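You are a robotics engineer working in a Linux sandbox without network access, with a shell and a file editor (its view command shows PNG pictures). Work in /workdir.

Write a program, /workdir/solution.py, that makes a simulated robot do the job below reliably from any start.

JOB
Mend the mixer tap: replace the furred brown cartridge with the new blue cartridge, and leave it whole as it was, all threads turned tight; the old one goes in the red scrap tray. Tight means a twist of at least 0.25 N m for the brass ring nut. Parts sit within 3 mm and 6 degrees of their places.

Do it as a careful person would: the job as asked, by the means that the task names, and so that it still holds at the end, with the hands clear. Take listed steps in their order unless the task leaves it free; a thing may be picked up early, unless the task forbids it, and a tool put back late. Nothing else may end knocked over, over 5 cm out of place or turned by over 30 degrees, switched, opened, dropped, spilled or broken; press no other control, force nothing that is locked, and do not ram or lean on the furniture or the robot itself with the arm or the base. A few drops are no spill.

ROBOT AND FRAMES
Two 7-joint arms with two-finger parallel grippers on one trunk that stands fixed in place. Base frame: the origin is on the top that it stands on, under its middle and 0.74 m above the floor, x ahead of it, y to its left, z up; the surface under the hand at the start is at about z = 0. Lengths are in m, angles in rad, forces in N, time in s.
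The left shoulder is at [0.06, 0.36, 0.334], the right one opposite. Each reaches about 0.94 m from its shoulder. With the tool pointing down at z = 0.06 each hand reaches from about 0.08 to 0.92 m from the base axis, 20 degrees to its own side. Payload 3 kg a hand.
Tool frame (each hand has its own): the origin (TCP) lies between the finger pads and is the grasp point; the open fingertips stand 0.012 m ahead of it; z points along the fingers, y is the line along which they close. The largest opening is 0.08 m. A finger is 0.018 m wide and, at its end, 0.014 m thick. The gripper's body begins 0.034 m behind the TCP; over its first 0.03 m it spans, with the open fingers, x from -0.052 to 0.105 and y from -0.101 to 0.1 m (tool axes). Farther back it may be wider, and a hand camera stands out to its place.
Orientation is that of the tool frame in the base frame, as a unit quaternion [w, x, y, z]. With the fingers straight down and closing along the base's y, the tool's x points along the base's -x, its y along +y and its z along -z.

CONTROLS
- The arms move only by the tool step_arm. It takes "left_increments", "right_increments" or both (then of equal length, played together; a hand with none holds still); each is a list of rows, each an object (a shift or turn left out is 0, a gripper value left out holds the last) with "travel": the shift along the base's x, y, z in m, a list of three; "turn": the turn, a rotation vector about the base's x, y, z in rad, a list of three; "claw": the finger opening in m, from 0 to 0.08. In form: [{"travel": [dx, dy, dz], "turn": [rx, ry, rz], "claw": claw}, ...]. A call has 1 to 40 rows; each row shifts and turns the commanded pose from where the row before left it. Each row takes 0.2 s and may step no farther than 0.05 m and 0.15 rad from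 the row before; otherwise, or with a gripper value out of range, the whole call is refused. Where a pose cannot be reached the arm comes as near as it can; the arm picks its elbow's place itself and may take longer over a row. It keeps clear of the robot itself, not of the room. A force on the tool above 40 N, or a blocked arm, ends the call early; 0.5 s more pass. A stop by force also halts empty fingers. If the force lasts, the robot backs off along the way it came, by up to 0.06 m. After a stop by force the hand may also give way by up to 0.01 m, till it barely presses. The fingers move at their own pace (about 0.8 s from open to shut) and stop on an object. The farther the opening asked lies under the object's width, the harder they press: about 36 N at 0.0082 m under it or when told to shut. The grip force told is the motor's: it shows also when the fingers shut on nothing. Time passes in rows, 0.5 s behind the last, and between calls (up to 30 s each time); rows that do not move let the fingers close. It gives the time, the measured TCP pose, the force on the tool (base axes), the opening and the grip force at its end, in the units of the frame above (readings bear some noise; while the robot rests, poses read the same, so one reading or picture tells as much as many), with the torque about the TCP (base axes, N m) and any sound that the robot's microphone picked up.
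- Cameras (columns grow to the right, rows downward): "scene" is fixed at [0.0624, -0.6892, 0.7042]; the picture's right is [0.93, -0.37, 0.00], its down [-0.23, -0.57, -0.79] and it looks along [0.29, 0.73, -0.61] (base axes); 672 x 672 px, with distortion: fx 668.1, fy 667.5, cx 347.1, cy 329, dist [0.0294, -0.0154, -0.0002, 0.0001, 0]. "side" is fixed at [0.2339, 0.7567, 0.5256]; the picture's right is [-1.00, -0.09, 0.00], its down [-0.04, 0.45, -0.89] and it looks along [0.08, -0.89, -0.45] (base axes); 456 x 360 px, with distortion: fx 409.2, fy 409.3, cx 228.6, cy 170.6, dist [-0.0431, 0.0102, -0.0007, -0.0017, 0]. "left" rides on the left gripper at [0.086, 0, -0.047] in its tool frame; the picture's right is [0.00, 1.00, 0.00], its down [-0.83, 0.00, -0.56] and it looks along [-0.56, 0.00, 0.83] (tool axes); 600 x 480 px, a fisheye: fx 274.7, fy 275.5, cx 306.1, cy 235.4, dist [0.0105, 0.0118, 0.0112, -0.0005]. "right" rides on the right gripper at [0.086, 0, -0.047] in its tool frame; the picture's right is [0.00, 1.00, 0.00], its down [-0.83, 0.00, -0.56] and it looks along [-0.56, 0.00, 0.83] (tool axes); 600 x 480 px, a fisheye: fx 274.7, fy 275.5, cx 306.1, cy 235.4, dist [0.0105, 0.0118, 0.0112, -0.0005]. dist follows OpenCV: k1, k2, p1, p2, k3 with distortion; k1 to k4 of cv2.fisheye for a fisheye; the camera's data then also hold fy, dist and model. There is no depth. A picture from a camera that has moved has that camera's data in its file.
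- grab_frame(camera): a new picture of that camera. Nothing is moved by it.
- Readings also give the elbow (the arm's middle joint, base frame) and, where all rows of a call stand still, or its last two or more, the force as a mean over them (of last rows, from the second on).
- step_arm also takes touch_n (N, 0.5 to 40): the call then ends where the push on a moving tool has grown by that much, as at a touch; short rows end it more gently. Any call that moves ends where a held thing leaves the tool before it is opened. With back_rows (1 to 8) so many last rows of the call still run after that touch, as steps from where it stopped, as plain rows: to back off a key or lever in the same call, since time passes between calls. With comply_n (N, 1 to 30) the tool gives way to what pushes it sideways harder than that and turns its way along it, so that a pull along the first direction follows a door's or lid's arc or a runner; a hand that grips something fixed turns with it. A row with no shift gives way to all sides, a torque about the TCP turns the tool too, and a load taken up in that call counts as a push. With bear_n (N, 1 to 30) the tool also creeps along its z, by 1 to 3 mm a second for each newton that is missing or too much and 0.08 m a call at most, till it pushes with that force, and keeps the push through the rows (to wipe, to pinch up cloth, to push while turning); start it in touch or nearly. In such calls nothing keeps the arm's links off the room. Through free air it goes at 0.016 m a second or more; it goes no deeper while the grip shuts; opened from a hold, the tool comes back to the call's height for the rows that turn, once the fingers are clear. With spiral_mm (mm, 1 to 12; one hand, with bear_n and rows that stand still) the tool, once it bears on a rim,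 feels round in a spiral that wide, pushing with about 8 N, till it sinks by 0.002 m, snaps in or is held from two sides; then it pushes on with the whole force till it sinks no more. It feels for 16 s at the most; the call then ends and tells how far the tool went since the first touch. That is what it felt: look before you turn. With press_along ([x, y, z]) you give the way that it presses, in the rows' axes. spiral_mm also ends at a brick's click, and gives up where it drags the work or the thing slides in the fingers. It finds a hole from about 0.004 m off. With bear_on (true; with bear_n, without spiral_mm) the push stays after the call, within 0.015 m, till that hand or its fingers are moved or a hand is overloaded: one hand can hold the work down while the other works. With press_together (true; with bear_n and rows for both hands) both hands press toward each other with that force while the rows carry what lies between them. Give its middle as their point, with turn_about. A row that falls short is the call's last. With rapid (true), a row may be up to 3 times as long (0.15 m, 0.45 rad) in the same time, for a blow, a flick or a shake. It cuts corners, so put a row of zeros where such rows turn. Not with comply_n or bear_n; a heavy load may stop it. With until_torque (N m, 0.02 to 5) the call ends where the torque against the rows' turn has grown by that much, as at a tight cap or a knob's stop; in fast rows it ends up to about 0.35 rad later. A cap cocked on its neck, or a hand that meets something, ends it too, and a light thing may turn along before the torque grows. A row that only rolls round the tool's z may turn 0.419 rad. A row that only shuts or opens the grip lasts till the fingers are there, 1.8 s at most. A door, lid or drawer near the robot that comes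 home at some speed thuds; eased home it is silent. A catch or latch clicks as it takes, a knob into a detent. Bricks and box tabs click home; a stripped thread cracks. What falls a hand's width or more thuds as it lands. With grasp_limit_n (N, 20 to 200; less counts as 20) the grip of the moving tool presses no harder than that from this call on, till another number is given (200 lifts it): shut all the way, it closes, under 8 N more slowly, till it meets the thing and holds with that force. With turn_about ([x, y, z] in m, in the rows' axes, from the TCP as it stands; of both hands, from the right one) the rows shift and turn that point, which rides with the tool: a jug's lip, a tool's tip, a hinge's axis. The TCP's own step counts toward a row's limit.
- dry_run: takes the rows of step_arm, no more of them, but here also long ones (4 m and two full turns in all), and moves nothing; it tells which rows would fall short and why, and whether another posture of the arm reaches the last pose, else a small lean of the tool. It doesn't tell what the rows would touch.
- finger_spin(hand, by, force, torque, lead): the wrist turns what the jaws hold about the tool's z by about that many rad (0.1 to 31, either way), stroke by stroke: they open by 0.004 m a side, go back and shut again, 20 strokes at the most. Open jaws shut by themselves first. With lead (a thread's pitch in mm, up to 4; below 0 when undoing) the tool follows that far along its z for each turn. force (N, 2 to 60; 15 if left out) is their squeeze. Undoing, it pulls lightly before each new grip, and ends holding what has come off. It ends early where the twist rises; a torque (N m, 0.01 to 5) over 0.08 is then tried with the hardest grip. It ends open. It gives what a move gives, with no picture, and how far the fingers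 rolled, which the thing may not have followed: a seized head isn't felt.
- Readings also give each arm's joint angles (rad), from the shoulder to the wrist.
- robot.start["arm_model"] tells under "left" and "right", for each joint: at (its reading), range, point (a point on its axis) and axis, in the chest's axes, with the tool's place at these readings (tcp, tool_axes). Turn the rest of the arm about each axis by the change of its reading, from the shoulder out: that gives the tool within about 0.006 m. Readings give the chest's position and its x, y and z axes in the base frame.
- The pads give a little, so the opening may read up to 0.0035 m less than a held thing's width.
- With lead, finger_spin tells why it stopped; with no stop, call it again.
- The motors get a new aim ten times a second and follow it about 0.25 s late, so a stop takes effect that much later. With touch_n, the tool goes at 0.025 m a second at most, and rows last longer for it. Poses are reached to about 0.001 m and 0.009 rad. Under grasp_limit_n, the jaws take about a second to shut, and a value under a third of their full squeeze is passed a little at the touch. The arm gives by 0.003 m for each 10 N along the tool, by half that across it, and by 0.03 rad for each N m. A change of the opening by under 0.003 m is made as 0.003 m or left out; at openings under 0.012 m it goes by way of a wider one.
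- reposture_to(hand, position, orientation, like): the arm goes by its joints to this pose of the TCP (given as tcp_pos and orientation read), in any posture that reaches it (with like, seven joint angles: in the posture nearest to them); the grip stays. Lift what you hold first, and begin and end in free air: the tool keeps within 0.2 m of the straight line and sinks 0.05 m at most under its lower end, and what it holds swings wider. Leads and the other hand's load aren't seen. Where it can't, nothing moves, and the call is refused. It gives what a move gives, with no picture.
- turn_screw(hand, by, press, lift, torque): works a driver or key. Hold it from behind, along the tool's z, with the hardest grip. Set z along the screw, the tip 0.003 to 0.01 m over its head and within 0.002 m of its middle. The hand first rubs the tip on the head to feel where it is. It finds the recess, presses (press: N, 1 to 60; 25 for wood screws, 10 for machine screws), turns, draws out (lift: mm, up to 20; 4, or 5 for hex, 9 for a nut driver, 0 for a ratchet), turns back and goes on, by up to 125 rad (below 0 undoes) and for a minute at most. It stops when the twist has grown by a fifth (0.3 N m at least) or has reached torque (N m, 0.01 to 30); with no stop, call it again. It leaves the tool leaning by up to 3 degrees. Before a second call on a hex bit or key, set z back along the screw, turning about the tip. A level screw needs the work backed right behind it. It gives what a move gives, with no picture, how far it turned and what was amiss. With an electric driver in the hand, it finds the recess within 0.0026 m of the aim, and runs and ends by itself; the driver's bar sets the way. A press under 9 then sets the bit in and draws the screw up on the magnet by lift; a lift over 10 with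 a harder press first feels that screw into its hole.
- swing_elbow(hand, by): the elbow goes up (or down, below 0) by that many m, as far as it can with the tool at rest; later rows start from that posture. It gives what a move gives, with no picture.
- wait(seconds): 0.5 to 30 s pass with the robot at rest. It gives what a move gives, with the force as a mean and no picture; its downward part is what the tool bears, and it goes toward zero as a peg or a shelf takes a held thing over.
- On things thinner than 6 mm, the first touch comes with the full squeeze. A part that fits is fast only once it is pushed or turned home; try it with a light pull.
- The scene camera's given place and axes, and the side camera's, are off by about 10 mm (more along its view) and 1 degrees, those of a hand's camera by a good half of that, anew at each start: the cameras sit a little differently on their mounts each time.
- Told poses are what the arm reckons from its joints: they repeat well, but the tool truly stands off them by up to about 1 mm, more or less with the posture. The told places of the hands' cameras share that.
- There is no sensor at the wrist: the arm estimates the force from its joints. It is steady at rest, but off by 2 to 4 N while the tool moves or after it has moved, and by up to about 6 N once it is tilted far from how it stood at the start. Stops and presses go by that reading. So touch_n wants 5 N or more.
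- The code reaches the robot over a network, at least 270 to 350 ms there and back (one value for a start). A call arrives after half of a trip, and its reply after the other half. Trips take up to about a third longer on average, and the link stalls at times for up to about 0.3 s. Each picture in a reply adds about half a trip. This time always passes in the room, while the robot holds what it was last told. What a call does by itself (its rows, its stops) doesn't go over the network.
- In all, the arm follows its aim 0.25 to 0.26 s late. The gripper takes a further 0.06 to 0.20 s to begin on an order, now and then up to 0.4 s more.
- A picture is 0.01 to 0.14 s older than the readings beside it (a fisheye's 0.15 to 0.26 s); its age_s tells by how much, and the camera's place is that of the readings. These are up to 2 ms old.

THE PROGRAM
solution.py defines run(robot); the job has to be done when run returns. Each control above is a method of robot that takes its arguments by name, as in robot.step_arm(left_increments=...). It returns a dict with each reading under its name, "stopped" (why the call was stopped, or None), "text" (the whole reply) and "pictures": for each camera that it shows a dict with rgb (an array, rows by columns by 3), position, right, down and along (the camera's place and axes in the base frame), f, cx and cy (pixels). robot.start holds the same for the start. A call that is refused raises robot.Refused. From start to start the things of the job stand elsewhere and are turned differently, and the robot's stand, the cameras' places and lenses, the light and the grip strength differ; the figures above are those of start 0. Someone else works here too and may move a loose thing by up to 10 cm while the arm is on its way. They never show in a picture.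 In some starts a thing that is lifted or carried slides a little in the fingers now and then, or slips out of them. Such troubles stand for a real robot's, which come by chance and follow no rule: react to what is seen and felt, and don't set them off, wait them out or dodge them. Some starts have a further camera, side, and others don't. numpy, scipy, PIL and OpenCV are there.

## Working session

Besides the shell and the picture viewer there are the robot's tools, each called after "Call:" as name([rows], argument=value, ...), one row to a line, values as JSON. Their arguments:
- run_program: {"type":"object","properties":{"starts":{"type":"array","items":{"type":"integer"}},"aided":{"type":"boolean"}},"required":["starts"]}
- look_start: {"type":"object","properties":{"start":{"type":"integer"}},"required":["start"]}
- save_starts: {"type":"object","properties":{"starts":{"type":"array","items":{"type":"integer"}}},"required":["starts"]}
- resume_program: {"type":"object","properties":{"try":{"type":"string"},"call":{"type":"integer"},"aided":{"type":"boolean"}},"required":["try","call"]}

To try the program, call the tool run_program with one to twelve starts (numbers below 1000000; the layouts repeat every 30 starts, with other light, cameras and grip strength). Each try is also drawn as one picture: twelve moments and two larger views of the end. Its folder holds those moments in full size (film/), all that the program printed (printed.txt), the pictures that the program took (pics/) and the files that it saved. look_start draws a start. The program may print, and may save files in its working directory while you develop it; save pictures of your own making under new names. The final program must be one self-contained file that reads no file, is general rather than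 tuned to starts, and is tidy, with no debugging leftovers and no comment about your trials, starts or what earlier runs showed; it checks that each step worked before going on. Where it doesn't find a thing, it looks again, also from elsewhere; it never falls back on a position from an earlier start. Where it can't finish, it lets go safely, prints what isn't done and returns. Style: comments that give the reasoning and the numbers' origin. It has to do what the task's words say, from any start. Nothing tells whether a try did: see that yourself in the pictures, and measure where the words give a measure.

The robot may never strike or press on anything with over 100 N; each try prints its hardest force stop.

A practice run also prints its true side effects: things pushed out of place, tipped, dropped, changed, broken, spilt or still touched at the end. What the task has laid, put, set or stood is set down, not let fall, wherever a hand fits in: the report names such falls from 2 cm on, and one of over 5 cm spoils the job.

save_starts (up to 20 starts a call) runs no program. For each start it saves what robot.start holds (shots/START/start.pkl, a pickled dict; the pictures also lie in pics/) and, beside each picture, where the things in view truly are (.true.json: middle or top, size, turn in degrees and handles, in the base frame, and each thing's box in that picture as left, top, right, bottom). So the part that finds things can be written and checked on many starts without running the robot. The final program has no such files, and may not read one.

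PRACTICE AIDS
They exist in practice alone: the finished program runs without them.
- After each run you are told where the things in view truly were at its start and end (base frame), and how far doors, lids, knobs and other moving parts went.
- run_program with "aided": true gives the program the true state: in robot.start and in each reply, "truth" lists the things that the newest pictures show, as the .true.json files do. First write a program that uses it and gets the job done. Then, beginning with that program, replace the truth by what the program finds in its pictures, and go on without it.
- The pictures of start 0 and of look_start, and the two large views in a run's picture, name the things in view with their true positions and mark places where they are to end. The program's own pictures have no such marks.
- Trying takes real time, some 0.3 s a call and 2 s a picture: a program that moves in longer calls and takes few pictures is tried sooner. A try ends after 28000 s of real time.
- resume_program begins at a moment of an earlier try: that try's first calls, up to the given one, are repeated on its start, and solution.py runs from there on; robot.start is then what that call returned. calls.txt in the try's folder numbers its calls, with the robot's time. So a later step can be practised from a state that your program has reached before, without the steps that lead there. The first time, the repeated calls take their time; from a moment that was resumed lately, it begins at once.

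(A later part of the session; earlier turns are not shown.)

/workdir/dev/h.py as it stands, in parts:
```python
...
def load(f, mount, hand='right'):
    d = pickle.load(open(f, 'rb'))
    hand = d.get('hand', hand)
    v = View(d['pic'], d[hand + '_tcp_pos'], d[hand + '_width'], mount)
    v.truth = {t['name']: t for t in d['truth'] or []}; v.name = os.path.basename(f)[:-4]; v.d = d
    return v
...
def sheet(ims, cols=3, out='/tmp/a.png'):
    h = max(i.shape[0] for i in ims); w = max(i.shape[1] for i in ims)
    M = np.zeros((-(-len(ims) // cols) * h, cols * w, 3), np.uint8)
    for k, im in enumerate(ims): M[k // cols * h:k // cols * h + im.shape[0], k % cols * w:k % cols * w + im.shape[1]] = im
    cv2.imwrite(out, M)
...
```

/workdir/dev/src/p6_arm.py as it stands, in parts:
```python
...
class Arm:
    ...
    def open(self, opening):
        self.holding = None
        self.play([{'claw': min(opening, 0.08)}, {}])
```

```bash
cd /workdir/dev; cat src/p6_arm.py src/p7_job.py
```

```text
# --------------------------------------------------------------------------------------------
# One arm
# --------------------------------------------------------------------------------------------

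class Trouble(Exception):
    """A step didn't work; it may be tried again after a new look."""


class Dropped(Trouble):
    """The held part has left the fingers."""


FINGERS_DOWN = frame(turn=(np.pi, 0, 0))  # tool z down, tool x along the base's x


def tool_at(place, yaw, tilt=0.0):
    """A tool pose with its camera toward yaw; a tilt above 0 raises the camera's side."""
    return upright(*place, yaw) @ FINGERS_DOWN @ frame(turn=(0, tilt, 0))


def shifted(pose, shift):
    return frame(shift) @ pose


def lean_and_yaw(pose):
    """Splits a tool's orientation into a yaw with the fingers down and the lean after it."""
    axis = np.cross(-UP, pose[:3, 2])
    size = np.linalg.norm(axis)
    lean = axis / (size + 1e-12) * np.arctan2(size, -pose[2, 2])
    return lean, heading(Rotation.from_rotvec(-lean).apply(pose[:3, 0]))


class Arm:
    # The wrist's roll, counted from where the camera faces the shoulder. The last joint's range
    # is 164 degrees either way from 45; 30 are kept for what the elbow's own moves take of it.
    ROLL_MIDDLE, ROLL_SPAN = 45 * DEG, 134 * DEG

    def __init__(self, robot, side):
        self.robot, self.side = robot, side
        self.outward = 1 if side == 'left' else -1
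        self.shoulder = np.array([0.06, 0.36 * self.outward, 0.334])
        self.mount = np.zeros(6)
        self.holding = None  # the width of what the fingers hold
        self.sounds = ''
        self.note(robot.start)
        self.aim = self.pose  # the commanded pose, from which all rows count

    def note(self, reply):
        self.reply = reply
        w, *xyz = reply[self.side + '_orientation']
        self.pose = frame(reply[self.side + '_tcp_pos'], Rotation.from_quat([*xyz, w]).as_rotvec())
        self.place = self.pose[:3, 3]
        self.opening = reply[self.side + '_width']
        self.force = np.array(reply[self.side + '_force'])
        self.twist = reply[self.side + '_torque'][2]
        self.sounds += ' '.join(line for line in reply['text'].splitlines() if 'heard' in line)

    def look(self):
        picture = self.robot.grab_frame(camera=self.side)['pictures'][self.side]
        return View(picture, self.place, self.opening, self.mount)

    def middle_yaw(self, place):
        """The tool's yaw at this place with the last joint in the middle of its range."""
        return heading(self.shoulder - place) - self.outward * self.ROLL_MIDDLE

    def roll(self, pose):
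        return wrap(lean_and_yaw(pose)[1] - self.middle_yaw(pose[:3, 3]))

    def reaches(self, pose):
        """The wrist, 0.21 m behind the TCP, has to keep off the arm's own foot and within its length."""
        wrist = pose[:3, 3] - 0.21 * pose[:3, 2]
        return (0.285 < apart(wrist, self.shoulder) < 0.775 and apart(pose[:3, 3], self.shoulder) > 0.19
                and abs(self.roll(pose)) < self.ROLL_SPAN)

    def play(self, rows, **options):
        """Runs rows of step_arm. Returns whether a touch, a force or a twist ended them early."""
        for first in range(0, len(rows), 40):
            batch = rows[first:first + 40]
            self.note(self.robot.step_arm(**{self.side + '_increments': batch}, **options))
            short = 'out of reach' in self.reply['text']
            if self.reply['stopped'] or short or 'bear_n' in options:
                self.aim = self.pose  # the robot has taken a new aim about here
            else:
                for row in batch:
                    place = self.aim[:3, 3] + row.get('travel', 0)
                    self.aim = frame(turn=row.get('turn', (0, 0, 0))) @ self.aim
                    self.aim[:3, 3] = place
            if self.holding is not None and self.opening < self.holding / 2:
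                self.holding = None
                raise Dropped('the part slipped out of the fingers')
            if self.reply['stopped']:
                return True
            if short:
                raise Trouble('a pose was out of reach')
        return False

    def rows(self, goals, pace):
        """Rows from the aim through the goals; the wrist never rolls across its stops."""
        rows, now = [], self.aim
        for goal in goals:
            ends = [(pose[:3, 3], lean_and_yaw(pose)[0], self.roll(pose)) for pose in (now, goal)]
            shift, leaning, rolling = (b - a for a, b in zip(*ends))
            rolling += wrap(self.middle_yaw(ends[1][0]) - self.middle_yaw(ends[0][0]))
            yaw = lean_and_yaw(now)[1]
            count = int(max(np.linalg.norm(shift) / pace, (np.linalg.norm(leaning) + abs(rolling)) / 0.14)) + 1
            for share in np.arange(1, count + 1) / count:
                pose = frame(turn=ends[0][1] + share * leaning) @ tool_at((0, 0, 0), yaw + share * rolling)
                turn = Rotation.from_matrix(pose[:3, :3] @ now[:3, :3].T).as_rotvec()
                rows.append({'travel': (shift / count).tolist(), 'turn': turn.tolist()})
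                now = pose
            now = goal
        return rows

    def move(self, *goals, opening=None):
        """Through free air, by way of all the goals: 0.2 m/s empty and 0.125 m/s with a part."""
        rows = self.rows(goals, 0.04 if self.holding is None else 0.025)
        if opening is not None:
            rows[0]['claw'] = opening
        if self.play(rows):
            raise Trouble('the hand met something on its way')
        # Readings scatter by 0.4 mm round the true aim, so they correct the reckoned one by a share.
        off = inverse(self.aim) @ self.pose
        self.aim = self.aim @ frame(0.35 * off[:3, 3], 0.35 * Rotation.from_matrix(off[:3, :3]).as_rotvec())

    def settle(self, goal):
        """Moves there, and again while more than the arm's usual scatter is left."""
        for _ in range(4):
            self.move(goal)
            off = inverse(goal) @ self.pose
            if np.linalg.norm(off[:3, 3]) < 0.7 * MM and Rotation.from_matrix(off[:3, :3]).magnitude() < 0.01:
                return

    def feel(self, shift, push=8.0, pace=4 * MM):
        """Moves slowly by the shift, or till something resists. Returns whether something did.

        The force is told 2 to 4 N off in motion, so a stop counts only if it comes twice at one spot.
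        """
        goal, way = self.aim[:3, 3] + shift, np.array(shift) / np.linalg.norm(shift)
        for attempt in range(8):
            before, aim = self.place, self.aim
            rest = (goal - aim[:3, 3]) @ way
            count = int(abs(rest) / pace) + 1
            if not self.play([{'travel': (way * rest / count).tolist()}] * count, touch_n=push):
                return False
            self.aim = shifted(aim, way * ((self.place - aim[:3, 3]) @ way))  # it stays on the rows' line
            if attempt and (self.place - before) @ way < 1 * MM:
                break
        return True

    def press(self, force, **options):
        """Pushes straight down with that force for a second and a half."""
        self.play([{}] * 7, bear_n=force, press_along=[0, 0, -1], **options)

    def spin(self, angle, **options):
        """Rolls the wrist by that angle, anticlockwise as seen from above."""
        count = int(abs(angle) / 0.35) + 1
        return self.play([{'turn': (-self.aim[:3, 2] * angle / count).tolist()}] * count, **options)

    def grip(self, width):
        """Shuts the fingers on something of that width; the pads give by up to 3.5 mm."""
        self.play([{'claw': 0.0}, {}, {}])
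        if not -4 * MM < self.opening - width < 3 * MM:
            raise Trouble(f'the fingers shut to {self.opening / MM:.0f} mm, not to {width / MM:.0f} mm')
        self.holding = width

    def open(self, opening):
        self.holding = None
        self.play([{'claw': min(opening, 0.08)}, {}])


# --------------------------------------------------------------------------------------------
# The job
# --------------------------------------------------------------------------------------------

CRUISE = 0.25     # at this TCP height a held cartridge's foot passes 15 mm over the fitted lever
STANDOFF = 0.05   # from where the last look before a grip is taken
PITCH = 1.5 * MM  # of the nut's thread
STROKE = 216 * DEG  # of the wrist, about the middle of its range


def hand_points(opening):
    """Points (tool frame) on the fingers, the palm's underside and the camera."""
    palm = [grid(np.linspace(-0.052, 0.04, 7), np.linspace(-0.1, 0.1, 14), z) for z in (-0.034, -0.09)]
    camera = [grid(np.linspace(0.055, 0.105, 4), np.linspace(-0.025, 0.025, 4), z) for z in (-0.034, -0.07)]
    fingers = [grid(np.array([-0.009, 0.009]), side * (opening / 2 + np.array([0, thick])), z)
               for side in (-1, 1) for thick, z in ((0.014, 0.012), (0.018, -0.005), (0.03, -0.02))]
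    return np.vstack([points.reshape(-1, 3) for points in palm + camera + fingers])


class Job:
    def __init__(self, robot):
        self.arm, self.helper = Arm(robot, 'right'), Arm(robot, 'left')
        self.tap = self.pattern = self.table = self.tray = None
        self.lying = {}    # the last known pose of each part that is off the tap
        self.held = None   # the held part's pose in the tool frame

    # ---- getting about ----

    def travel(self, goal, opening=None):
        """Up to the cruising height, across, and down to the goal."""
        here = self.arm.aim
        over = [shifted(pose, UP * max(CRUISE - pose[2, 3], 0)) for pose in (here, goal)]
        self.arm.move(over[0])
        self.arm.move(over[1], goal, opening=opening)

    def look_from(self, place, yaw=None):
        """A picture from over that place, or from the nearest one in easy reach."""
        out = (place - self.arm.shoulder) * (1, 1, 0)
        distance = np.linalg.norm(out)
        place = place + out / distance * (np.clip(distance, 0.31, 0.72) - distance)
        self.travel(tool_at(place, np.pi if yaw is None else self.arm.middle_yaw(place) + yaw))
        return self.arm.look()

    def crowding(self, tool, opening, but=None):
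        """How badly the hand would stand in the way of things there; 0 if it is clear of all."""
        points = carry(tool, hand_points(opening))
        things = [(TAP, self.tap), (SLAB, self.tap)]
        things += [(part.shape, pose) for part, pose in self.lying.items() if part is not but]
        count = sum(shape.contains(carry(inverse(pose), points), margin).any()
                    for shape, pose in things for margin in (2 * MM, 8 * MM))
        # The leaflet leans back by 20 degrees, which leaves room above its foot.
        room = self.table.room(points) + 0.25 * points[:, 2]
        return count + 100 * max(0.015 - room.min(), 0) + 1000 * max(2 * MM - points[:, 2].min(), 0)

    # ---- the first look round ----

    def survey(self):
        self.helper.move(tool_at((0.24, 0.88, 0.42), self.helper.middle_yaw(np.array([0.24, 0.88, 0.42]))))
        side = self.look_from(np.array([0.36, -0.27, 0.40]))
        for x, y in ((0.30, 0.05), (0.24, -0.05), (0.38, 0.12), (0.30, 0.0)):
            view = self.look_from(np.array([x, y, 0.40]))
            guesses = spot_tap(view)
            if guesses and self.measure_tap(guesses, [side, view]):
                return
        raise Trouble('the tap was not found')

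    def measure_tap(self, guesses, far_views):
        """Six views from round the slab fix the camera's mount, the tap's pose and its pattern."""
        middle = carry(guesses[0], np.array([0.04, 0, 0]))
        views = [self.look_from(middle + 0.055 * toward(k * 144 * DEG) + UP * (0.25, 0.31)[k % 2], (46 * k - 115) * DEG)
                 for k in range(6)]
        if calibrate(views, guesses[0]) > 0.6 * MM:
            self.arm.mount[:] = 0
            return False
        fits = [fit_slab(views, fit_slab(views, guess, 8)[0], 3) for guess in guesses]
        tap, slab = max(fits, key=lambda fit: fit[1] + rate(views, DOME.shape, fit[0] @ frame(DOME.seat * UP)))
        log('tap', tap[:2, 3], heading(tap[:3, 0]) / DEG, slab, self.arm.mount * 1000)
        if slab < 0.22:
            return False
        self.tap, self.pattern = tap, np.median([speckle_map(view, tap) for view in views], 0)
        self.table = Table(far_views + views, tap)
        self.tray = self.table.red_tray(far_views[0])
        return True

    # ---- the tap ----

    def seat(self, part):
        return self.tap @ upright(0, 0, part.seat, part.key or 0.0)

    def see_tap(self, view):
        """Updates the tap's pose from this view, or from farther up if it has been moved."""
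        tap = track_tap(view, self.tap, self.pattern)
        for x, y in ((0, 0), (-0.06, 0.06), (0.06, -0.06)):
            if tap is None:
                view = self.look_from(self.tap[:3, 3] + (x, y, 0.38))
                tracked = (track_tap(view, guess, self.pattern) for guess in spot_tap(view))
                tap = next((pose for pose in tracked if pose is not None), None)
        if tap is None:
            raise Trouble('the tap is out of sight')
        moved = apart(tap[:3, 3], self.tap[:3, 3]) > 3 * MM or abs(heading((inverse(self.tap) @ tap)[:3, 0])) > 0.05
        self.tap = tap
        return not moved

    def hover_over_tap(self, plan, opening=None):
        """Goes to the pose that plan gives for the tap as it stands. Returns the view from there."""
        for _ in range(4):
            self.travel(plan(), opening)
            view = self.arm.look()
            if self.see_tap(view):
                return view
        raise Trouble('the tap does not stay in place')

    def grasp_on_tap(self, part, spins, tilt=0.0):
        """The first of these ways to hold the fitted part that the wrist can take."""
        for spin in spins:
            tool = self.seat(part) @ tool_at(part.grip * UP, spin, tilt)
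            if self.arm.reaches(tool):
                return tool
        raise Trouble(f'the {part.name} is out of reach')

    def lower_round(self, part, tool):
        """Brings the open fingers from the standoff round the part and shuts them."""
        self.arm.settle(tool @ frame(-0.035 * UP))
        if self.arm.feel(0.035 * tool[:3, 2], push=10):
            raise Trouble(f'the fingers met something at the {part.name}')
        self.arm.grip(part.width)

    def pull_off(self, part, spins, tilt=0.0):
        """Grips a part that is pushed onto or into the tap and draws it straight up."""
        self.hover_over_tap(lambda: shifted(self.grasp_on_tap(part, spins, tilt), STANDOFF * UP), part.opening)
        tool = self.grasp_on_tap(part, spins, tilt)
        self.lower_round(part, tool)
        self.held = inverse(tool) @ self.seat(part)
        self.draw_up(part)

    def draw_up(self, part):
        if self.arm.feel((part.mouth - part.seat + 0.005) * UP, push=25):
            raise Trouble(f'the {part.name} does not come off')

    # ---- the nut ----

    def stroke(self, way, **options):
        """One stroke on the gripped nut: way 1 undoes, -1 does up. Returns the angle turned."""
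        before = self.arm.roll(self.arm.pose)
        self.arm.play([{'travel': [0, 0, way * PITCH * STROKE / (2 * np.pi)]}])  # the thread's rise, given in advance
        stopped = self.arm.spin(way * STROKE / 2 - self.arm.roll(self.arm.aim), **options)
        return abs(self.arm.roll(self.arm.pose) - before), stopped

    def regrip_nut(self, way, rise=0.0):
        """Lets go, rolls the wrist back to the start of a stroke and grips again."""
        self.arm.open(NUT.width + 0.012)
        self.arm.spin(-way * STROKE / 2 - self.arm.roll(self.arm.aim))
        self.arm.settle(self.nut_grip(way, rise))
        self.arm.grip(NUT.width)

    def nut_grip(self, way, rise=0.0):
        place = self.tap[:3, 3] + (NUT.seat + NUT.grip + 0.001 + rise) * UP  # 1 mm more keeps the palm off the stem
        return tool_at(place, self.arm.middle_yaw(place) - way * STROKE / 2)

    def unscrew(self):
        """The thread is 3.3 turns long; from 3.5 on, a light pull after each stroke tells if it is free."""
        self.hover_over_tap(lambda: shifted(self.nut_grip(1), STANDOFF * UP), NUT.opening)
        self.lower_round(NUT, self.nut_grip(1))
        turns = 0.0
        while turns < 7:
            turns += self.stroke(1)[0] / (2 * np.pi)
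            if turns > 3.5 and not self.arm.feel(0.01 * UP, push=7, pace=1.5 * MM):
                self.held = frame(NUT.grip * UP) @ FINGERS_DOWN
                return self.draw_up(NUT)
            self.regrip_nut(1, min(turns + 0.6, 3.3) * PITCH - 0.001)
        raise Trouble('the ring nut does not come off')

    def nut_is_tight(self):
        """Turns the nut on in small steps and reads the twist at rest, against that of the empty hand."""
        self.arm.open(NUT.width + 0.012)
        self.arm.spin(0.5 - self.arm.roll(self.arm.aim))
        self.arm.settle(tool_at(self.nut_grip(-1)[:3, 3], lean_and_yaw(self.arm.aim)[1]))

        def twists(count):
            readings = []
            for _ in range(count):
                self.arm.spin(-0.05)
                readings.append(self.arm.twist)
            return np.array(readings)

        idle = twists(5)
        self.arm.grip(NUT.width)
        loaded = twists(12)
        log('twist', idle, loaded)
        return np.sort(loaded)[-2] - np.median(idle) > 0.3

    def screw_down(self):
        turns = 0.0
        while turns < 7:
            angle, stopped = self.stroke(-1, until_torque=0.45)
            turns += angle / (2 * np.pi)
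            log('turns', turns, stopped)
            if turns > 2.8 and self.nut_is_tight():
                return
            self.regrip_nut(-1, max(3.3 - turns, 0) * PITCH / 2)
        raise Trouble('the ring nut does not get tight')

    # ---- the table ----

    def parking(self, part):
        """The pose on the bare top that leaves the most room for the hand, in easy reach."""
        spots = Table.PLANE[::2, ::2].reshape(-1, 3)
        reach = np.hypot(*(spots - self.arm.shoulder)[:, :2].T)
        spots = spots[(reach > 0.32) & (reach < 0.68)]
        options = []
        for yaw in np.arange(-60, 61, 30) * DEG if part is LEVER else [0.0]:
            way = toward(np.pi + yaw)
            score = -0.1 * np.hypot(*(spots - self.tap[:3, 3])[:, :2].T) - 0.01 * abs(yaw)
            score += 2 * np.minimum(self.table.room(spots), 0.13)
            gaps = []
            for points in [spots + length * way for length in ((0, 0.045, 0.09) if part is LEVER else (0,))]:
                gaps.append(1.6 * self.table.free(points))
                gaps += [np.hypot(*(points - carry(self.tap, np.array([x, 0, 0])))[:, :2].T) - 0.05 for x in (0, 0.09, 0.17)]
                gaps += [np.hypot(*(points - carry(pose, np.array([x, 0, 0])))[:, :2].T)
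                         for other, pose in self.lying.items() if other is not part
                         for x in ((0, 0.07) if other is LEVER else (0,))]
                if self.tray is not None:
                    gaps.append(1.6 * (np.hypot(*(points - self.tray)[:, :2].T) - 0.08))
            score += 3 * np.minimum(np.min(gaps, 0), 0.11)
            options.append((score.max(), upright(*spots[score.argmax()], np.pi + yaw)))
        return max(options, key=lambda option: option[0])[1]

    def set_down(self, part, pose):
        """Lowers the held part till it stands at this pose, lets go and backs off to where it is seen."""
        tool = pose @ inverse(self.held)
        self.travel(shifted(tool, 0.025 * UP))
        if not self.arm.feel(-0.035 * UP, push=7):
            raise Trouble(f'the {part.name} did not meet the top')
        self.lying[part] = self.arm.pose @ self.held
        self.arm.open(part.opening)
        self.arm.move(self.arm.aim @ frame(-STANDOFF * UP))
        self.arm.look()

    def park(self, part):
        pose = self.parking(part)
        if part is not LEVER:  # any way round will do, so the camera faces the robot
            pose = pose @ upright(0, 0, 0, -lean_and_yaw(inverse(self.held))[1])
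        self.set_down(part, pose)

    def grasps(self, part, pose):
        """Tool poses whose fingers close across the part's axis, at its grip height."""
        if part is LEVER:
            yaws = heading(pose[:3, 0]) + np.array([0, np.pi])
        elif abs(pose[2, 2]) < 0.7:
            yaws = heading(pose[:3, 2]) + np.array([0, np.pi])
        else:
            yaws = heading(pose[:3, 0]) + np.arange(0, 360, 10) * DEG
        return [tool_at(carry(pose, part.grip * UP), yaw, tilt) for yaw in yaws for tilt in np.arange(-30, 56, 5) * DEG]

    def grasp_to_fit(self, part, pose):
        def cost(tool):
            lean, spin = lean_and_yaw(inverse(pose) @ tool)
            total = 3 * np.linalg.norm(lean) + 5 * self.crowding(tool, part.opening, but=part)
            if part.key is None:
                return total + 0.2 * abs(wrap(lean_and_yaw(tool)[1] - np.pi))
            return total + 0.5 * abs(spin) + 10 * (not self.arm.reaches(self.seat(part) @ inverse(pose) @ tool))

        options = [tool for tool in self.grasps(part, pose) if self.arm.reaches(tool)]
        if not options:
            raise Trouble(f'the {part.name} is out of reach')
        return min(options, key=cost)

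    def fetch(self, part):
        view = self.look_from(self.lying[part][:3, 3] * (1, 1, 0) + CRUISE * UP)
        pose = self.spot(part, view)
        tool = self.grasp_to_fit(part, pose)
        self.travel(tool @ frame(-STANDOFF * UP), part.opening)
        pose = self.spot(part, self.arm.look())
        tool = self.grasp_to_fit(part, pose)
        self.lower_round(part, tool)
        self.held = inverse(tool) @ pose
        self.arm.look()
        del self.lying[part]

    def offer(self, part, height):
        """The tool's pose with the held part's foot at this height on the tap's axis."""
        pose = shifted(self.seat(part), (height - part.seat) * UP)
        tool = pose @ inverse(self.held)
        if part.key is None:  # any way round will do
            yaw = self.arm.middle_yaw(self.tap[:3, 3]) + STROKE / 2 if part is NUT else np.pi
            tool = pose @ upright(0, 0, 0, yaw - lean_and_yaw(tool)[1]) @ inverse(self.held)
        return tool

    def fit(self, part):
        view = self.hover_over_tap(lambda: self.offer(part, 0.195))
        self.in_hand(part, view)
        self.arm.settle(self.offer(part, part.mouth + 0.006))
        view = self.arm.look()
        self.see_tap(view)
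        self.in_hand(part, view)
        self.arm.settle(self.offer(part, part.mouth + 0.003))
        self.arm.sounds = ''
        self.arm.feel(-(part.mouth - part.seat + 0.006) * UP, pace=2.5 * MM)
        log('foot', part.name, (self.arm.pose @ self.held)[2, 3] - part.seat)
        if part is NUT:
            self.arm.look()
            self.screw_down()
        else:
            self.arm.press(25 if part is not NEW else 12)
        log('foot', part.name, (self.arm.pose @ self.held)[2, 3] - part.seat, self.arm.sounds)
        self.arm.open(part.opening)
        self.arm.move(shifted(self.arm.aim, STANDOFF * UP))
        self.arm.look()

    def scrap(self):
        view = self.look_from(self.tray + CRUISE * UP)
        self.tray = self.table.red_tray(view)
        out = (self.tray - self.arm.shoulder) * (1, 1, 0)
        spot = self.tray + 0.025 * out / np.linalg.norm(out)
        self.set_down(OLD, upright(*spot[:2], 0.004, heading(-out) - lean_and_yaw(inverse(self.held))[1]))

    def mend(self):
        self.survey()
        self.lying[NEW] = self.spot(NEW, None)
        self.pull_off(LEVER, (0, np.pi))
        self.park(LEVER)
        self.pull_off(DOME, np.arange(-90, 270, 30) * DEG)
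        self.park(DOME)
        self.unscrew()
        self.park(NUT)
        self.pull_off(OLD, np.arange(0, 360, 30) * DEG, 20 * DEG if apart(self.tray, self.arm.shoulder) < 0.3 else 0)
        self.scrap()
        for part in (NEW, NUT, DOME, LEVER):
            self.fetch(part)
            self.fit(part)
        self.arm.move(shifted(self.arm.aim, 0.1 * UP))
```

```bash
cd /workdir/dev; cat devhook.py d2.py h.py; ls ../runs | tail -30; cat ../runs/017_start16/printed.txt | head -100
```

```text
# ---- development hooks (never part of the final file) ----
import pickle as _pk
TRUTH = {}
_count = [0]
def _truth(rep):
    for t in rep.get('truth') or []: TRUTH[t['name']] = t
def _look(self):
    import sys
    rep = self.robot.grab_frame(camera=self.side); _truth(rep)
    picture = rep['pictures'][self.side]
    f = sys._getframe(1); name = '%03d_%s' % (_count[0], getattr(self, 'tag', '') or f.f_code.co_name); _count[0] += 1
    d = {k: v for k, v in self.reply.items() if k not in ('pictures', 'arm_model')}
    d.update(pic=picture, truth=rep.get('truth'), hand=self.side, mount=self.mount.copy())
    _pk.dump(d, open(name + '.pkl', 'wb'))
    v = View(picture, self.place, self.opening, self.mount); v.name = name
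    return v
Arm.look = _look
_note = Arm.note
def _note2(self, reply):
    _note(self, reply); _truth(reply)
    extra = [x for x in reply['text'].split('\n') if not x.startswith(('clock', 'left_', 'right_', 'chest', 'left joints allow', 'right joints allow'))]
    lean, yaw = lean_and_yaw(self.pose)
    with open('log.txt', 'a') as f:
        f.write('[%.1f] %s p=%s yaw=%.1f lean=%s F=%s Tz=%.2f w=%.4f g=%.0f j7=%.2f %s\n' % (reply['clock'], self.side[0], self.place.round(4), yaw / DEG, (lean[:2] / DEG).round(1), self.force, self.twist, self.opening, reply[self.side + '_grip_force'], reply[self.side + '_joint angles'][6], ' | '.join(extra)[:220]))
Arm.note = _note2
def log(*a):
    with open('log.txt', 'a') as f: print('#', *a, file=f)
np.set_printoptions(suppress=True, linewidth=200, precision=4)
TN = {LEVER: 'chrome lever', DOME: 'chrome dome', NUT: 'brass ring nut', OLD: 'furred brown cartridge', NEW: 'blue cartridge'}
def _spot(self, part, view):
    t = TRUTH[TN[part]]; c = np.array(t['centre']); log('truth', {k: v for k, v in t.items() if k != 'box'})
    yaw = t['yaw'] * DEG
    if part is NEW:
        yaw -= np.pi / 2
        return upright(*(c - 0.0017 * toward(yaw))[:2], t['foot_top_z'][0], yaw)
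    if part is LEVER:
        R = upright(0, 0, 0, yaw) @ frame(turn=(0, t['tilt'] * DEG, 0))
        p = c - R[:3, :3] @ np.array([0.038, 0, 0.012]); p[2] = 0.016 * np.sin(t['tilt'] * DEG)
        return frame(p) @ R
    return upright(*c[:2], t['foot_top_z'][0], yaw)
Job.spot = _spot
Job.in_hand = lambda self, part, view: None
_l2 = Arm.look
def _look3(self):
    import sys
    f = sys._getframe(1); names = []; part = ''
    while f.f_code.co_name not in ('mend', 'run'):
        names.append(f.f_code.co_name); part = part or getattr(f.f_locals.get('part'), 'name', ''); f = f.f_back
    self.tag = '-'.join(names[::-1][:2]) + '_' + part.replace(' ', '')
    return _l2(self)
Arm.look = _look3
def run(robot):
    job = Job(robot)
    try:
        job.mend(); print('finished')
    except Trouble as e:
        import traceback
        names = [f.name for f in traceback.extract_tb(e.__traceback__)]
        print('TROUBLE', e, names, job.arm.place, job.arm.reply['clock']); log('TROUBLE', e, names)
        job.arm.look()
        here = job.arm.place
        for d in ((0, 0), (-0.1, 0.1), (-0.1, -0.1)):
            job.look_from(np.array([here[0] + d[0], here[1] + d[1], 0.27]))
"""dev helpers: load the sources and saved pictures"""
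import pickle, glob, sys, os
SRC = os.path.dirname(os.path.abspath(__file__)) + '/src/'
for f in sorted(glob.glob(SRC + 'p*.py')): exec(compile(open(f).read(), f, 'exec'))
np.set_printoptions(suppress=True, linewidth=200, precision=4)
def load(f, mount, hand='right'):
    d = pickle.load(open(f, 'rb'))
    hand = d.get('hand', hand)
    v = View(d['pic'], d[hand + '_tcp_pos'], d[hand + '_width'], mount)
    v.truth = {t['name']: t for t in d['truth'] or []}; v.name = os.path.basename(f)[:-4]; v.d = d
    return v
def draw(v, items, scale=4, pad=15, box=None, text=''):
    px = [v.outline(*it)[1] for it in items]
    allp = np.vstack(px)
    if box is None:
        c = (allp.min(0) + allp.max(0)) / 2; r = (allp.max(0) - allp.min(0)).max() / 2 + pad
    else: c, r = np.array(box[:2]), box[2]
    S = scale if scale > 20 else 600
    k = S / (2 * r)
    M = np.array([[k, 0, S / 2 - k * c[0]], [0, k, S / 2 - k * c[1]]])
    im = cv2.warpAffine(np.clip(v.rgb * min(2.5, 110 / v.rgb.mean()), 0, 255).astype(np.uint8)[:, :, ::-1], M, (S, S), flags=cv2.INTER_CUBIC)
    for p, col in zip(px, [(0, 255, 0), (255, 255, 0), (255, 0, 255), (0, 255, 255)] * 3):
        for q in p @ M[:, :2].T + M[:, 2]: cv2.circle(im, tuple(np.round(q * 4).astype(int)), 5, col, -1, cv2.LINE_AA, 2)
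    cv2.putText(im, v.name + ' ' + text, (3, 14), 0, 0.5, (0, 255, 255), 1)
    return im
def sheet(ims, cols=3, out='/tmp/a.png'):
    h = max(i.shape[0] for i in ims); w = max(i.shape[1] for i in ims)
    M = np.zeros((-(-len(ims) // cols) * h, cols * w, 3), np.uint8)
    for k, im in enumerate(ims): M[k // cols * h:k // cols * h + im.shape[0], k % cols * w:k % cols * w + im.shape[1]] = im
    cv2.imwrite(out, M)
def log(*a): print('  #', *a)
003_start3
004_start3
005_start3
006_start3
007_start3
008_start3
009_start3
010_start3
011_start3
012_start1
013_start1
014_start1
015_start1
016_start0
016_start11
016_start12
016_start14
016_start15
016_start16
016_start17
016_start19
016_start2
016_start4
016_start5
016_start6
017_start0
017_start16
finished
```

```bash
cd /workdir/runs/017_start16; ls; grep -n '^#' log.txt | cut -c1-330
```

```text
000_survey-look_from_.pkl
001_survey-look_from_.pkl
002_survey-measure_tap_.pkl
003_survey-measure_tap_.pkl
004_survey-measure_tap_.pkl
005_survey-measure_tap_.pkl
006_survey-measure_tap_.pkl
007_survey-measure_tap_.pkl
008_pull_off-hover_over_tap_lever.pkl
009_park-set_down_lever.pkl
010_pull_off-hover_over_tap_dome.pkl
011_park-set_down_dome.pkl
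012_unscrew-hover_over_tap_.pkl
013_park-set_down_ringnut.pkl
014_pull_off-hover_over_tap_oldcartridge.pkl
015_scrap-look_from_.pkl
016_scrap-set_down_oldcartridge.pkl
017_fetch-look_from_newcartridge.pkl
018_fetch_newcartridge.pkl
019_fetch_newcartridge.pkl
020_fit-hover_over_tap_newcartridge.pkl
021_fit_newcartridge.pkl
022_fit_newcartridge.pkl
023_fetch-look_from_ringnut.pkl
024_fetch_ringnut.pkl
025_fetch_ringnut.pkl
026_fit-hover_over_tap_ringnut.pkl
027_fit_ringnut.pkl
028_fit_ringnut.pkl
029_fit_ringnut.pkl
030_fetch-look_from_dome.pkl
031_fetch_dome.pkl
032_fetch_dome.pkl
033_fit-hover_over_tap_dome.pkl
034_fit_dome.pkl
035_fit_dome.pkl
036_fetch-look_from_lever.pkl
037_fetch_lever.pkl
038_fetch_lever.pkl
039_fit-hover_over_tap_lever.pkl
040_fit_lever.pkl
041_fit_lever.pkl
calls.txt
film
film.png
log.txt
pics
printed.txt
solution.py
20:# tap [0.2382 0.1462] -78.48759460568543 0.4277497536212322 [-1.8161  3.9011 -0.4975 -2.9107  2.2031 11.6369]
21:# truth {'name': 'blue cartridge', 'centre': [0.346, 0.325, 0.039], 'size': [0.035, 0.038, 0.07], 'yaw': -90.0, 'tilt': 0, 'foot_top_z': [0.004, 0.074]}
111:# truth {'name': 'blue cartridge', 'centre': [0.346, 0.325, 0.039], 'size': [0.035, 0.038, 0.07], 'yaw': -90.0, 'tilt': 0, 'foot_top_z': [0.004, 0.074]}
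114:# truth {'name': 'blue cartridge', 'centre': [0.346, 0.325, 0.039], 'size': [0.035, 0.038, 0.07], 'yaw': -90.0, 'tilt': 0, 'foot_top_z': [0.004, 0.074]}
129:# foot new cartridge 0.00030084030334950884
131:# foot new cartridge 0.00020084030334951986 
136:# truth {'name': 'brass ring nut', 'centre': [0.522, -0.17, 0.014], 'size': [0.05, 0.05, 0.028], 'yaw': -89.0, 'tilt': 0, 'foot_top_z': [0.0, 0.028]}
139:# truth {'name': 'brass ring nut', 'centre': [0.495, -0.124, 0.014], 'size': [0.05, 0.05, 0.028], 'yaw': -89.0, 'tilt': 0, 'foot_top_z': [0.0, 0.028]}
153:# foot ring nut 0.004500460194201944
156:# turns 0.5993008133735077 False
163:# turns 1.1995385427419678 False
170:# turns 1.7994265726972505 False
177:# turns 2.4001193805181 False
184:# turns 3.0009404275399305 False
206:# twist [-0.01 -0.07 -0.02 -0.13 -0.09] [-0.03 -0.05  0.16  0.2   0.02  0.25  0.36  0.37  0.41  0.42  0.13  0.18]
207:# foot ring nut 0.000800046010996619 
212:# truth {'name': 'chrome dome', 'centre': [0.391, 0.201, 0.023], 'size': [0.056, 0.056, 0.046], 'yaw': -90.0, 'tilt': 0, 'foot_top_z': [0.0, 0.046]}
215:# truth {'name': 'chrome dome', 'centre': [0.391, 0.201, 0.023], 'size': [0.056, 0.056, 0.046], 'yaw': -90.0, 'tilt': 0, 'foot_top_z': [0.0, 0.046]}
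228:# foot dome 0.0010001279997439994
230:# foot dome -0.000399936000063994 heard: snap
235:# truth {'name': 'chrome lever', 'centre': [0.479, -0.059, 0.008], 'size': [0.108, 0.032, 0.024], 'yaw': 180.0, 'tilt': 11, 'foot_top_z': [-0.014, 0.03]}
238:# truth {'name': 'chrome lever', 'centre': [0.479, -0.059, 0.008], 'size': [0.108, 0.032, 0.024], 'yaw': 180.0, 'tilt': 11, 'foot_top_z': [-0.014, 0.03]}
252:# foot lever 0.0012002657136123418
254:# foot lever -0.0006994730016628425 heard: snap
```

View /workdir/runs/017_start16/film.png

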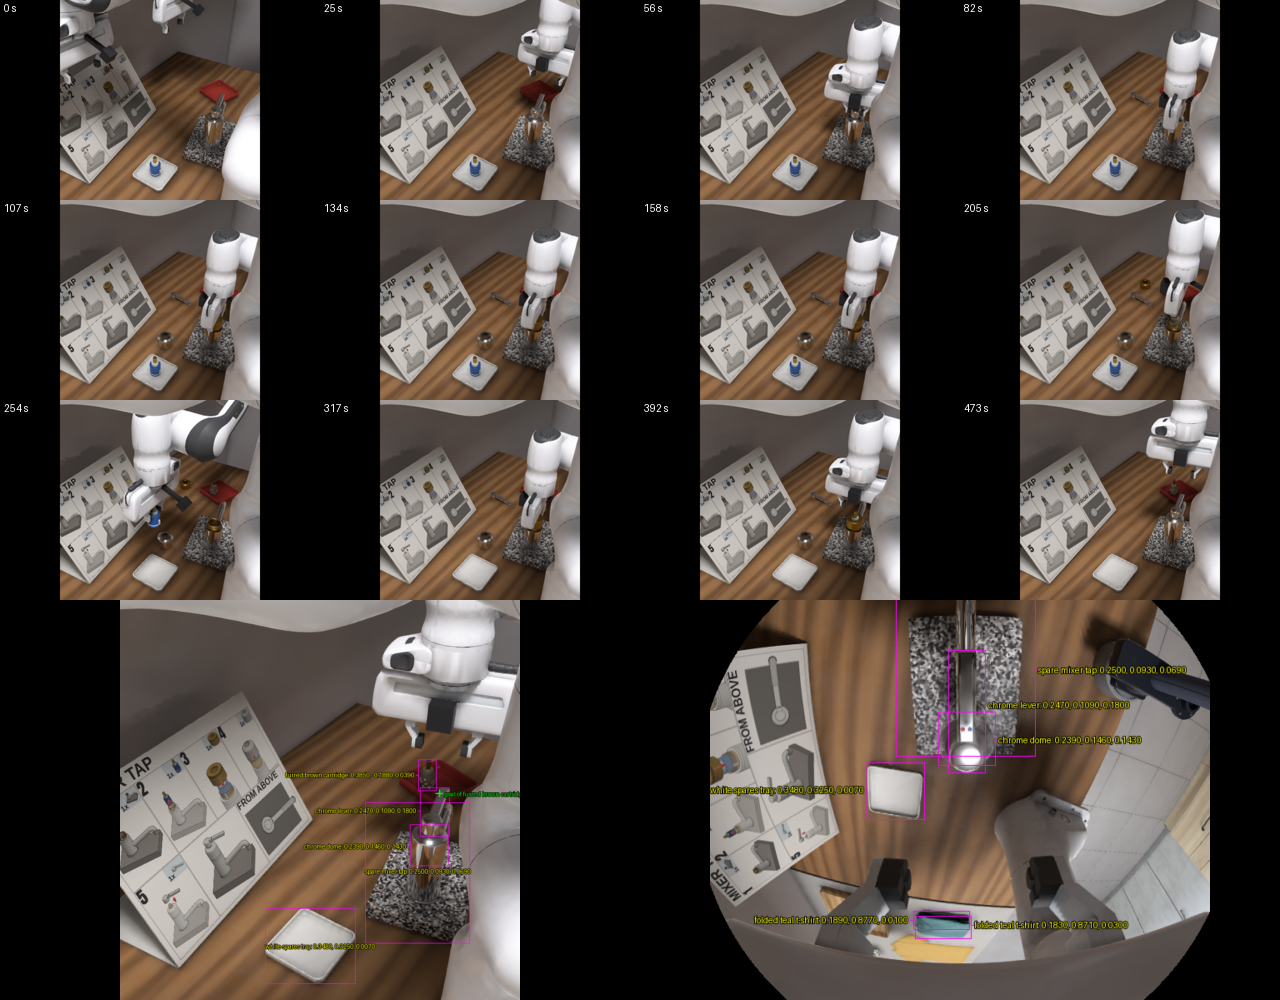

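```bash
cd /workdir/dev; cat > /tmp/m1.py <<'E'
import sys; sys.path.insert(0,'/workdir/dev')
from h import *
fs = sorted(glob.glob('/workdir/runs/017_start16/0*.pkl'))
sel = [17,18,19,23,24,25,30,31,32,36,37,38]
ims=[]
for k in sel:
    d = pickle.load(open(fs[k],'rb')); im = d['pic']['rgb'][:,:,::-1].copy()
    cv2.putText(im, os.path.basename(fs[k])[:-4], (3,14),0,0.5,(0,255,255),1); ims.append(im)
sheet(ims,3)
E
python /tmp/m1.py
```

```text
(no output)
```

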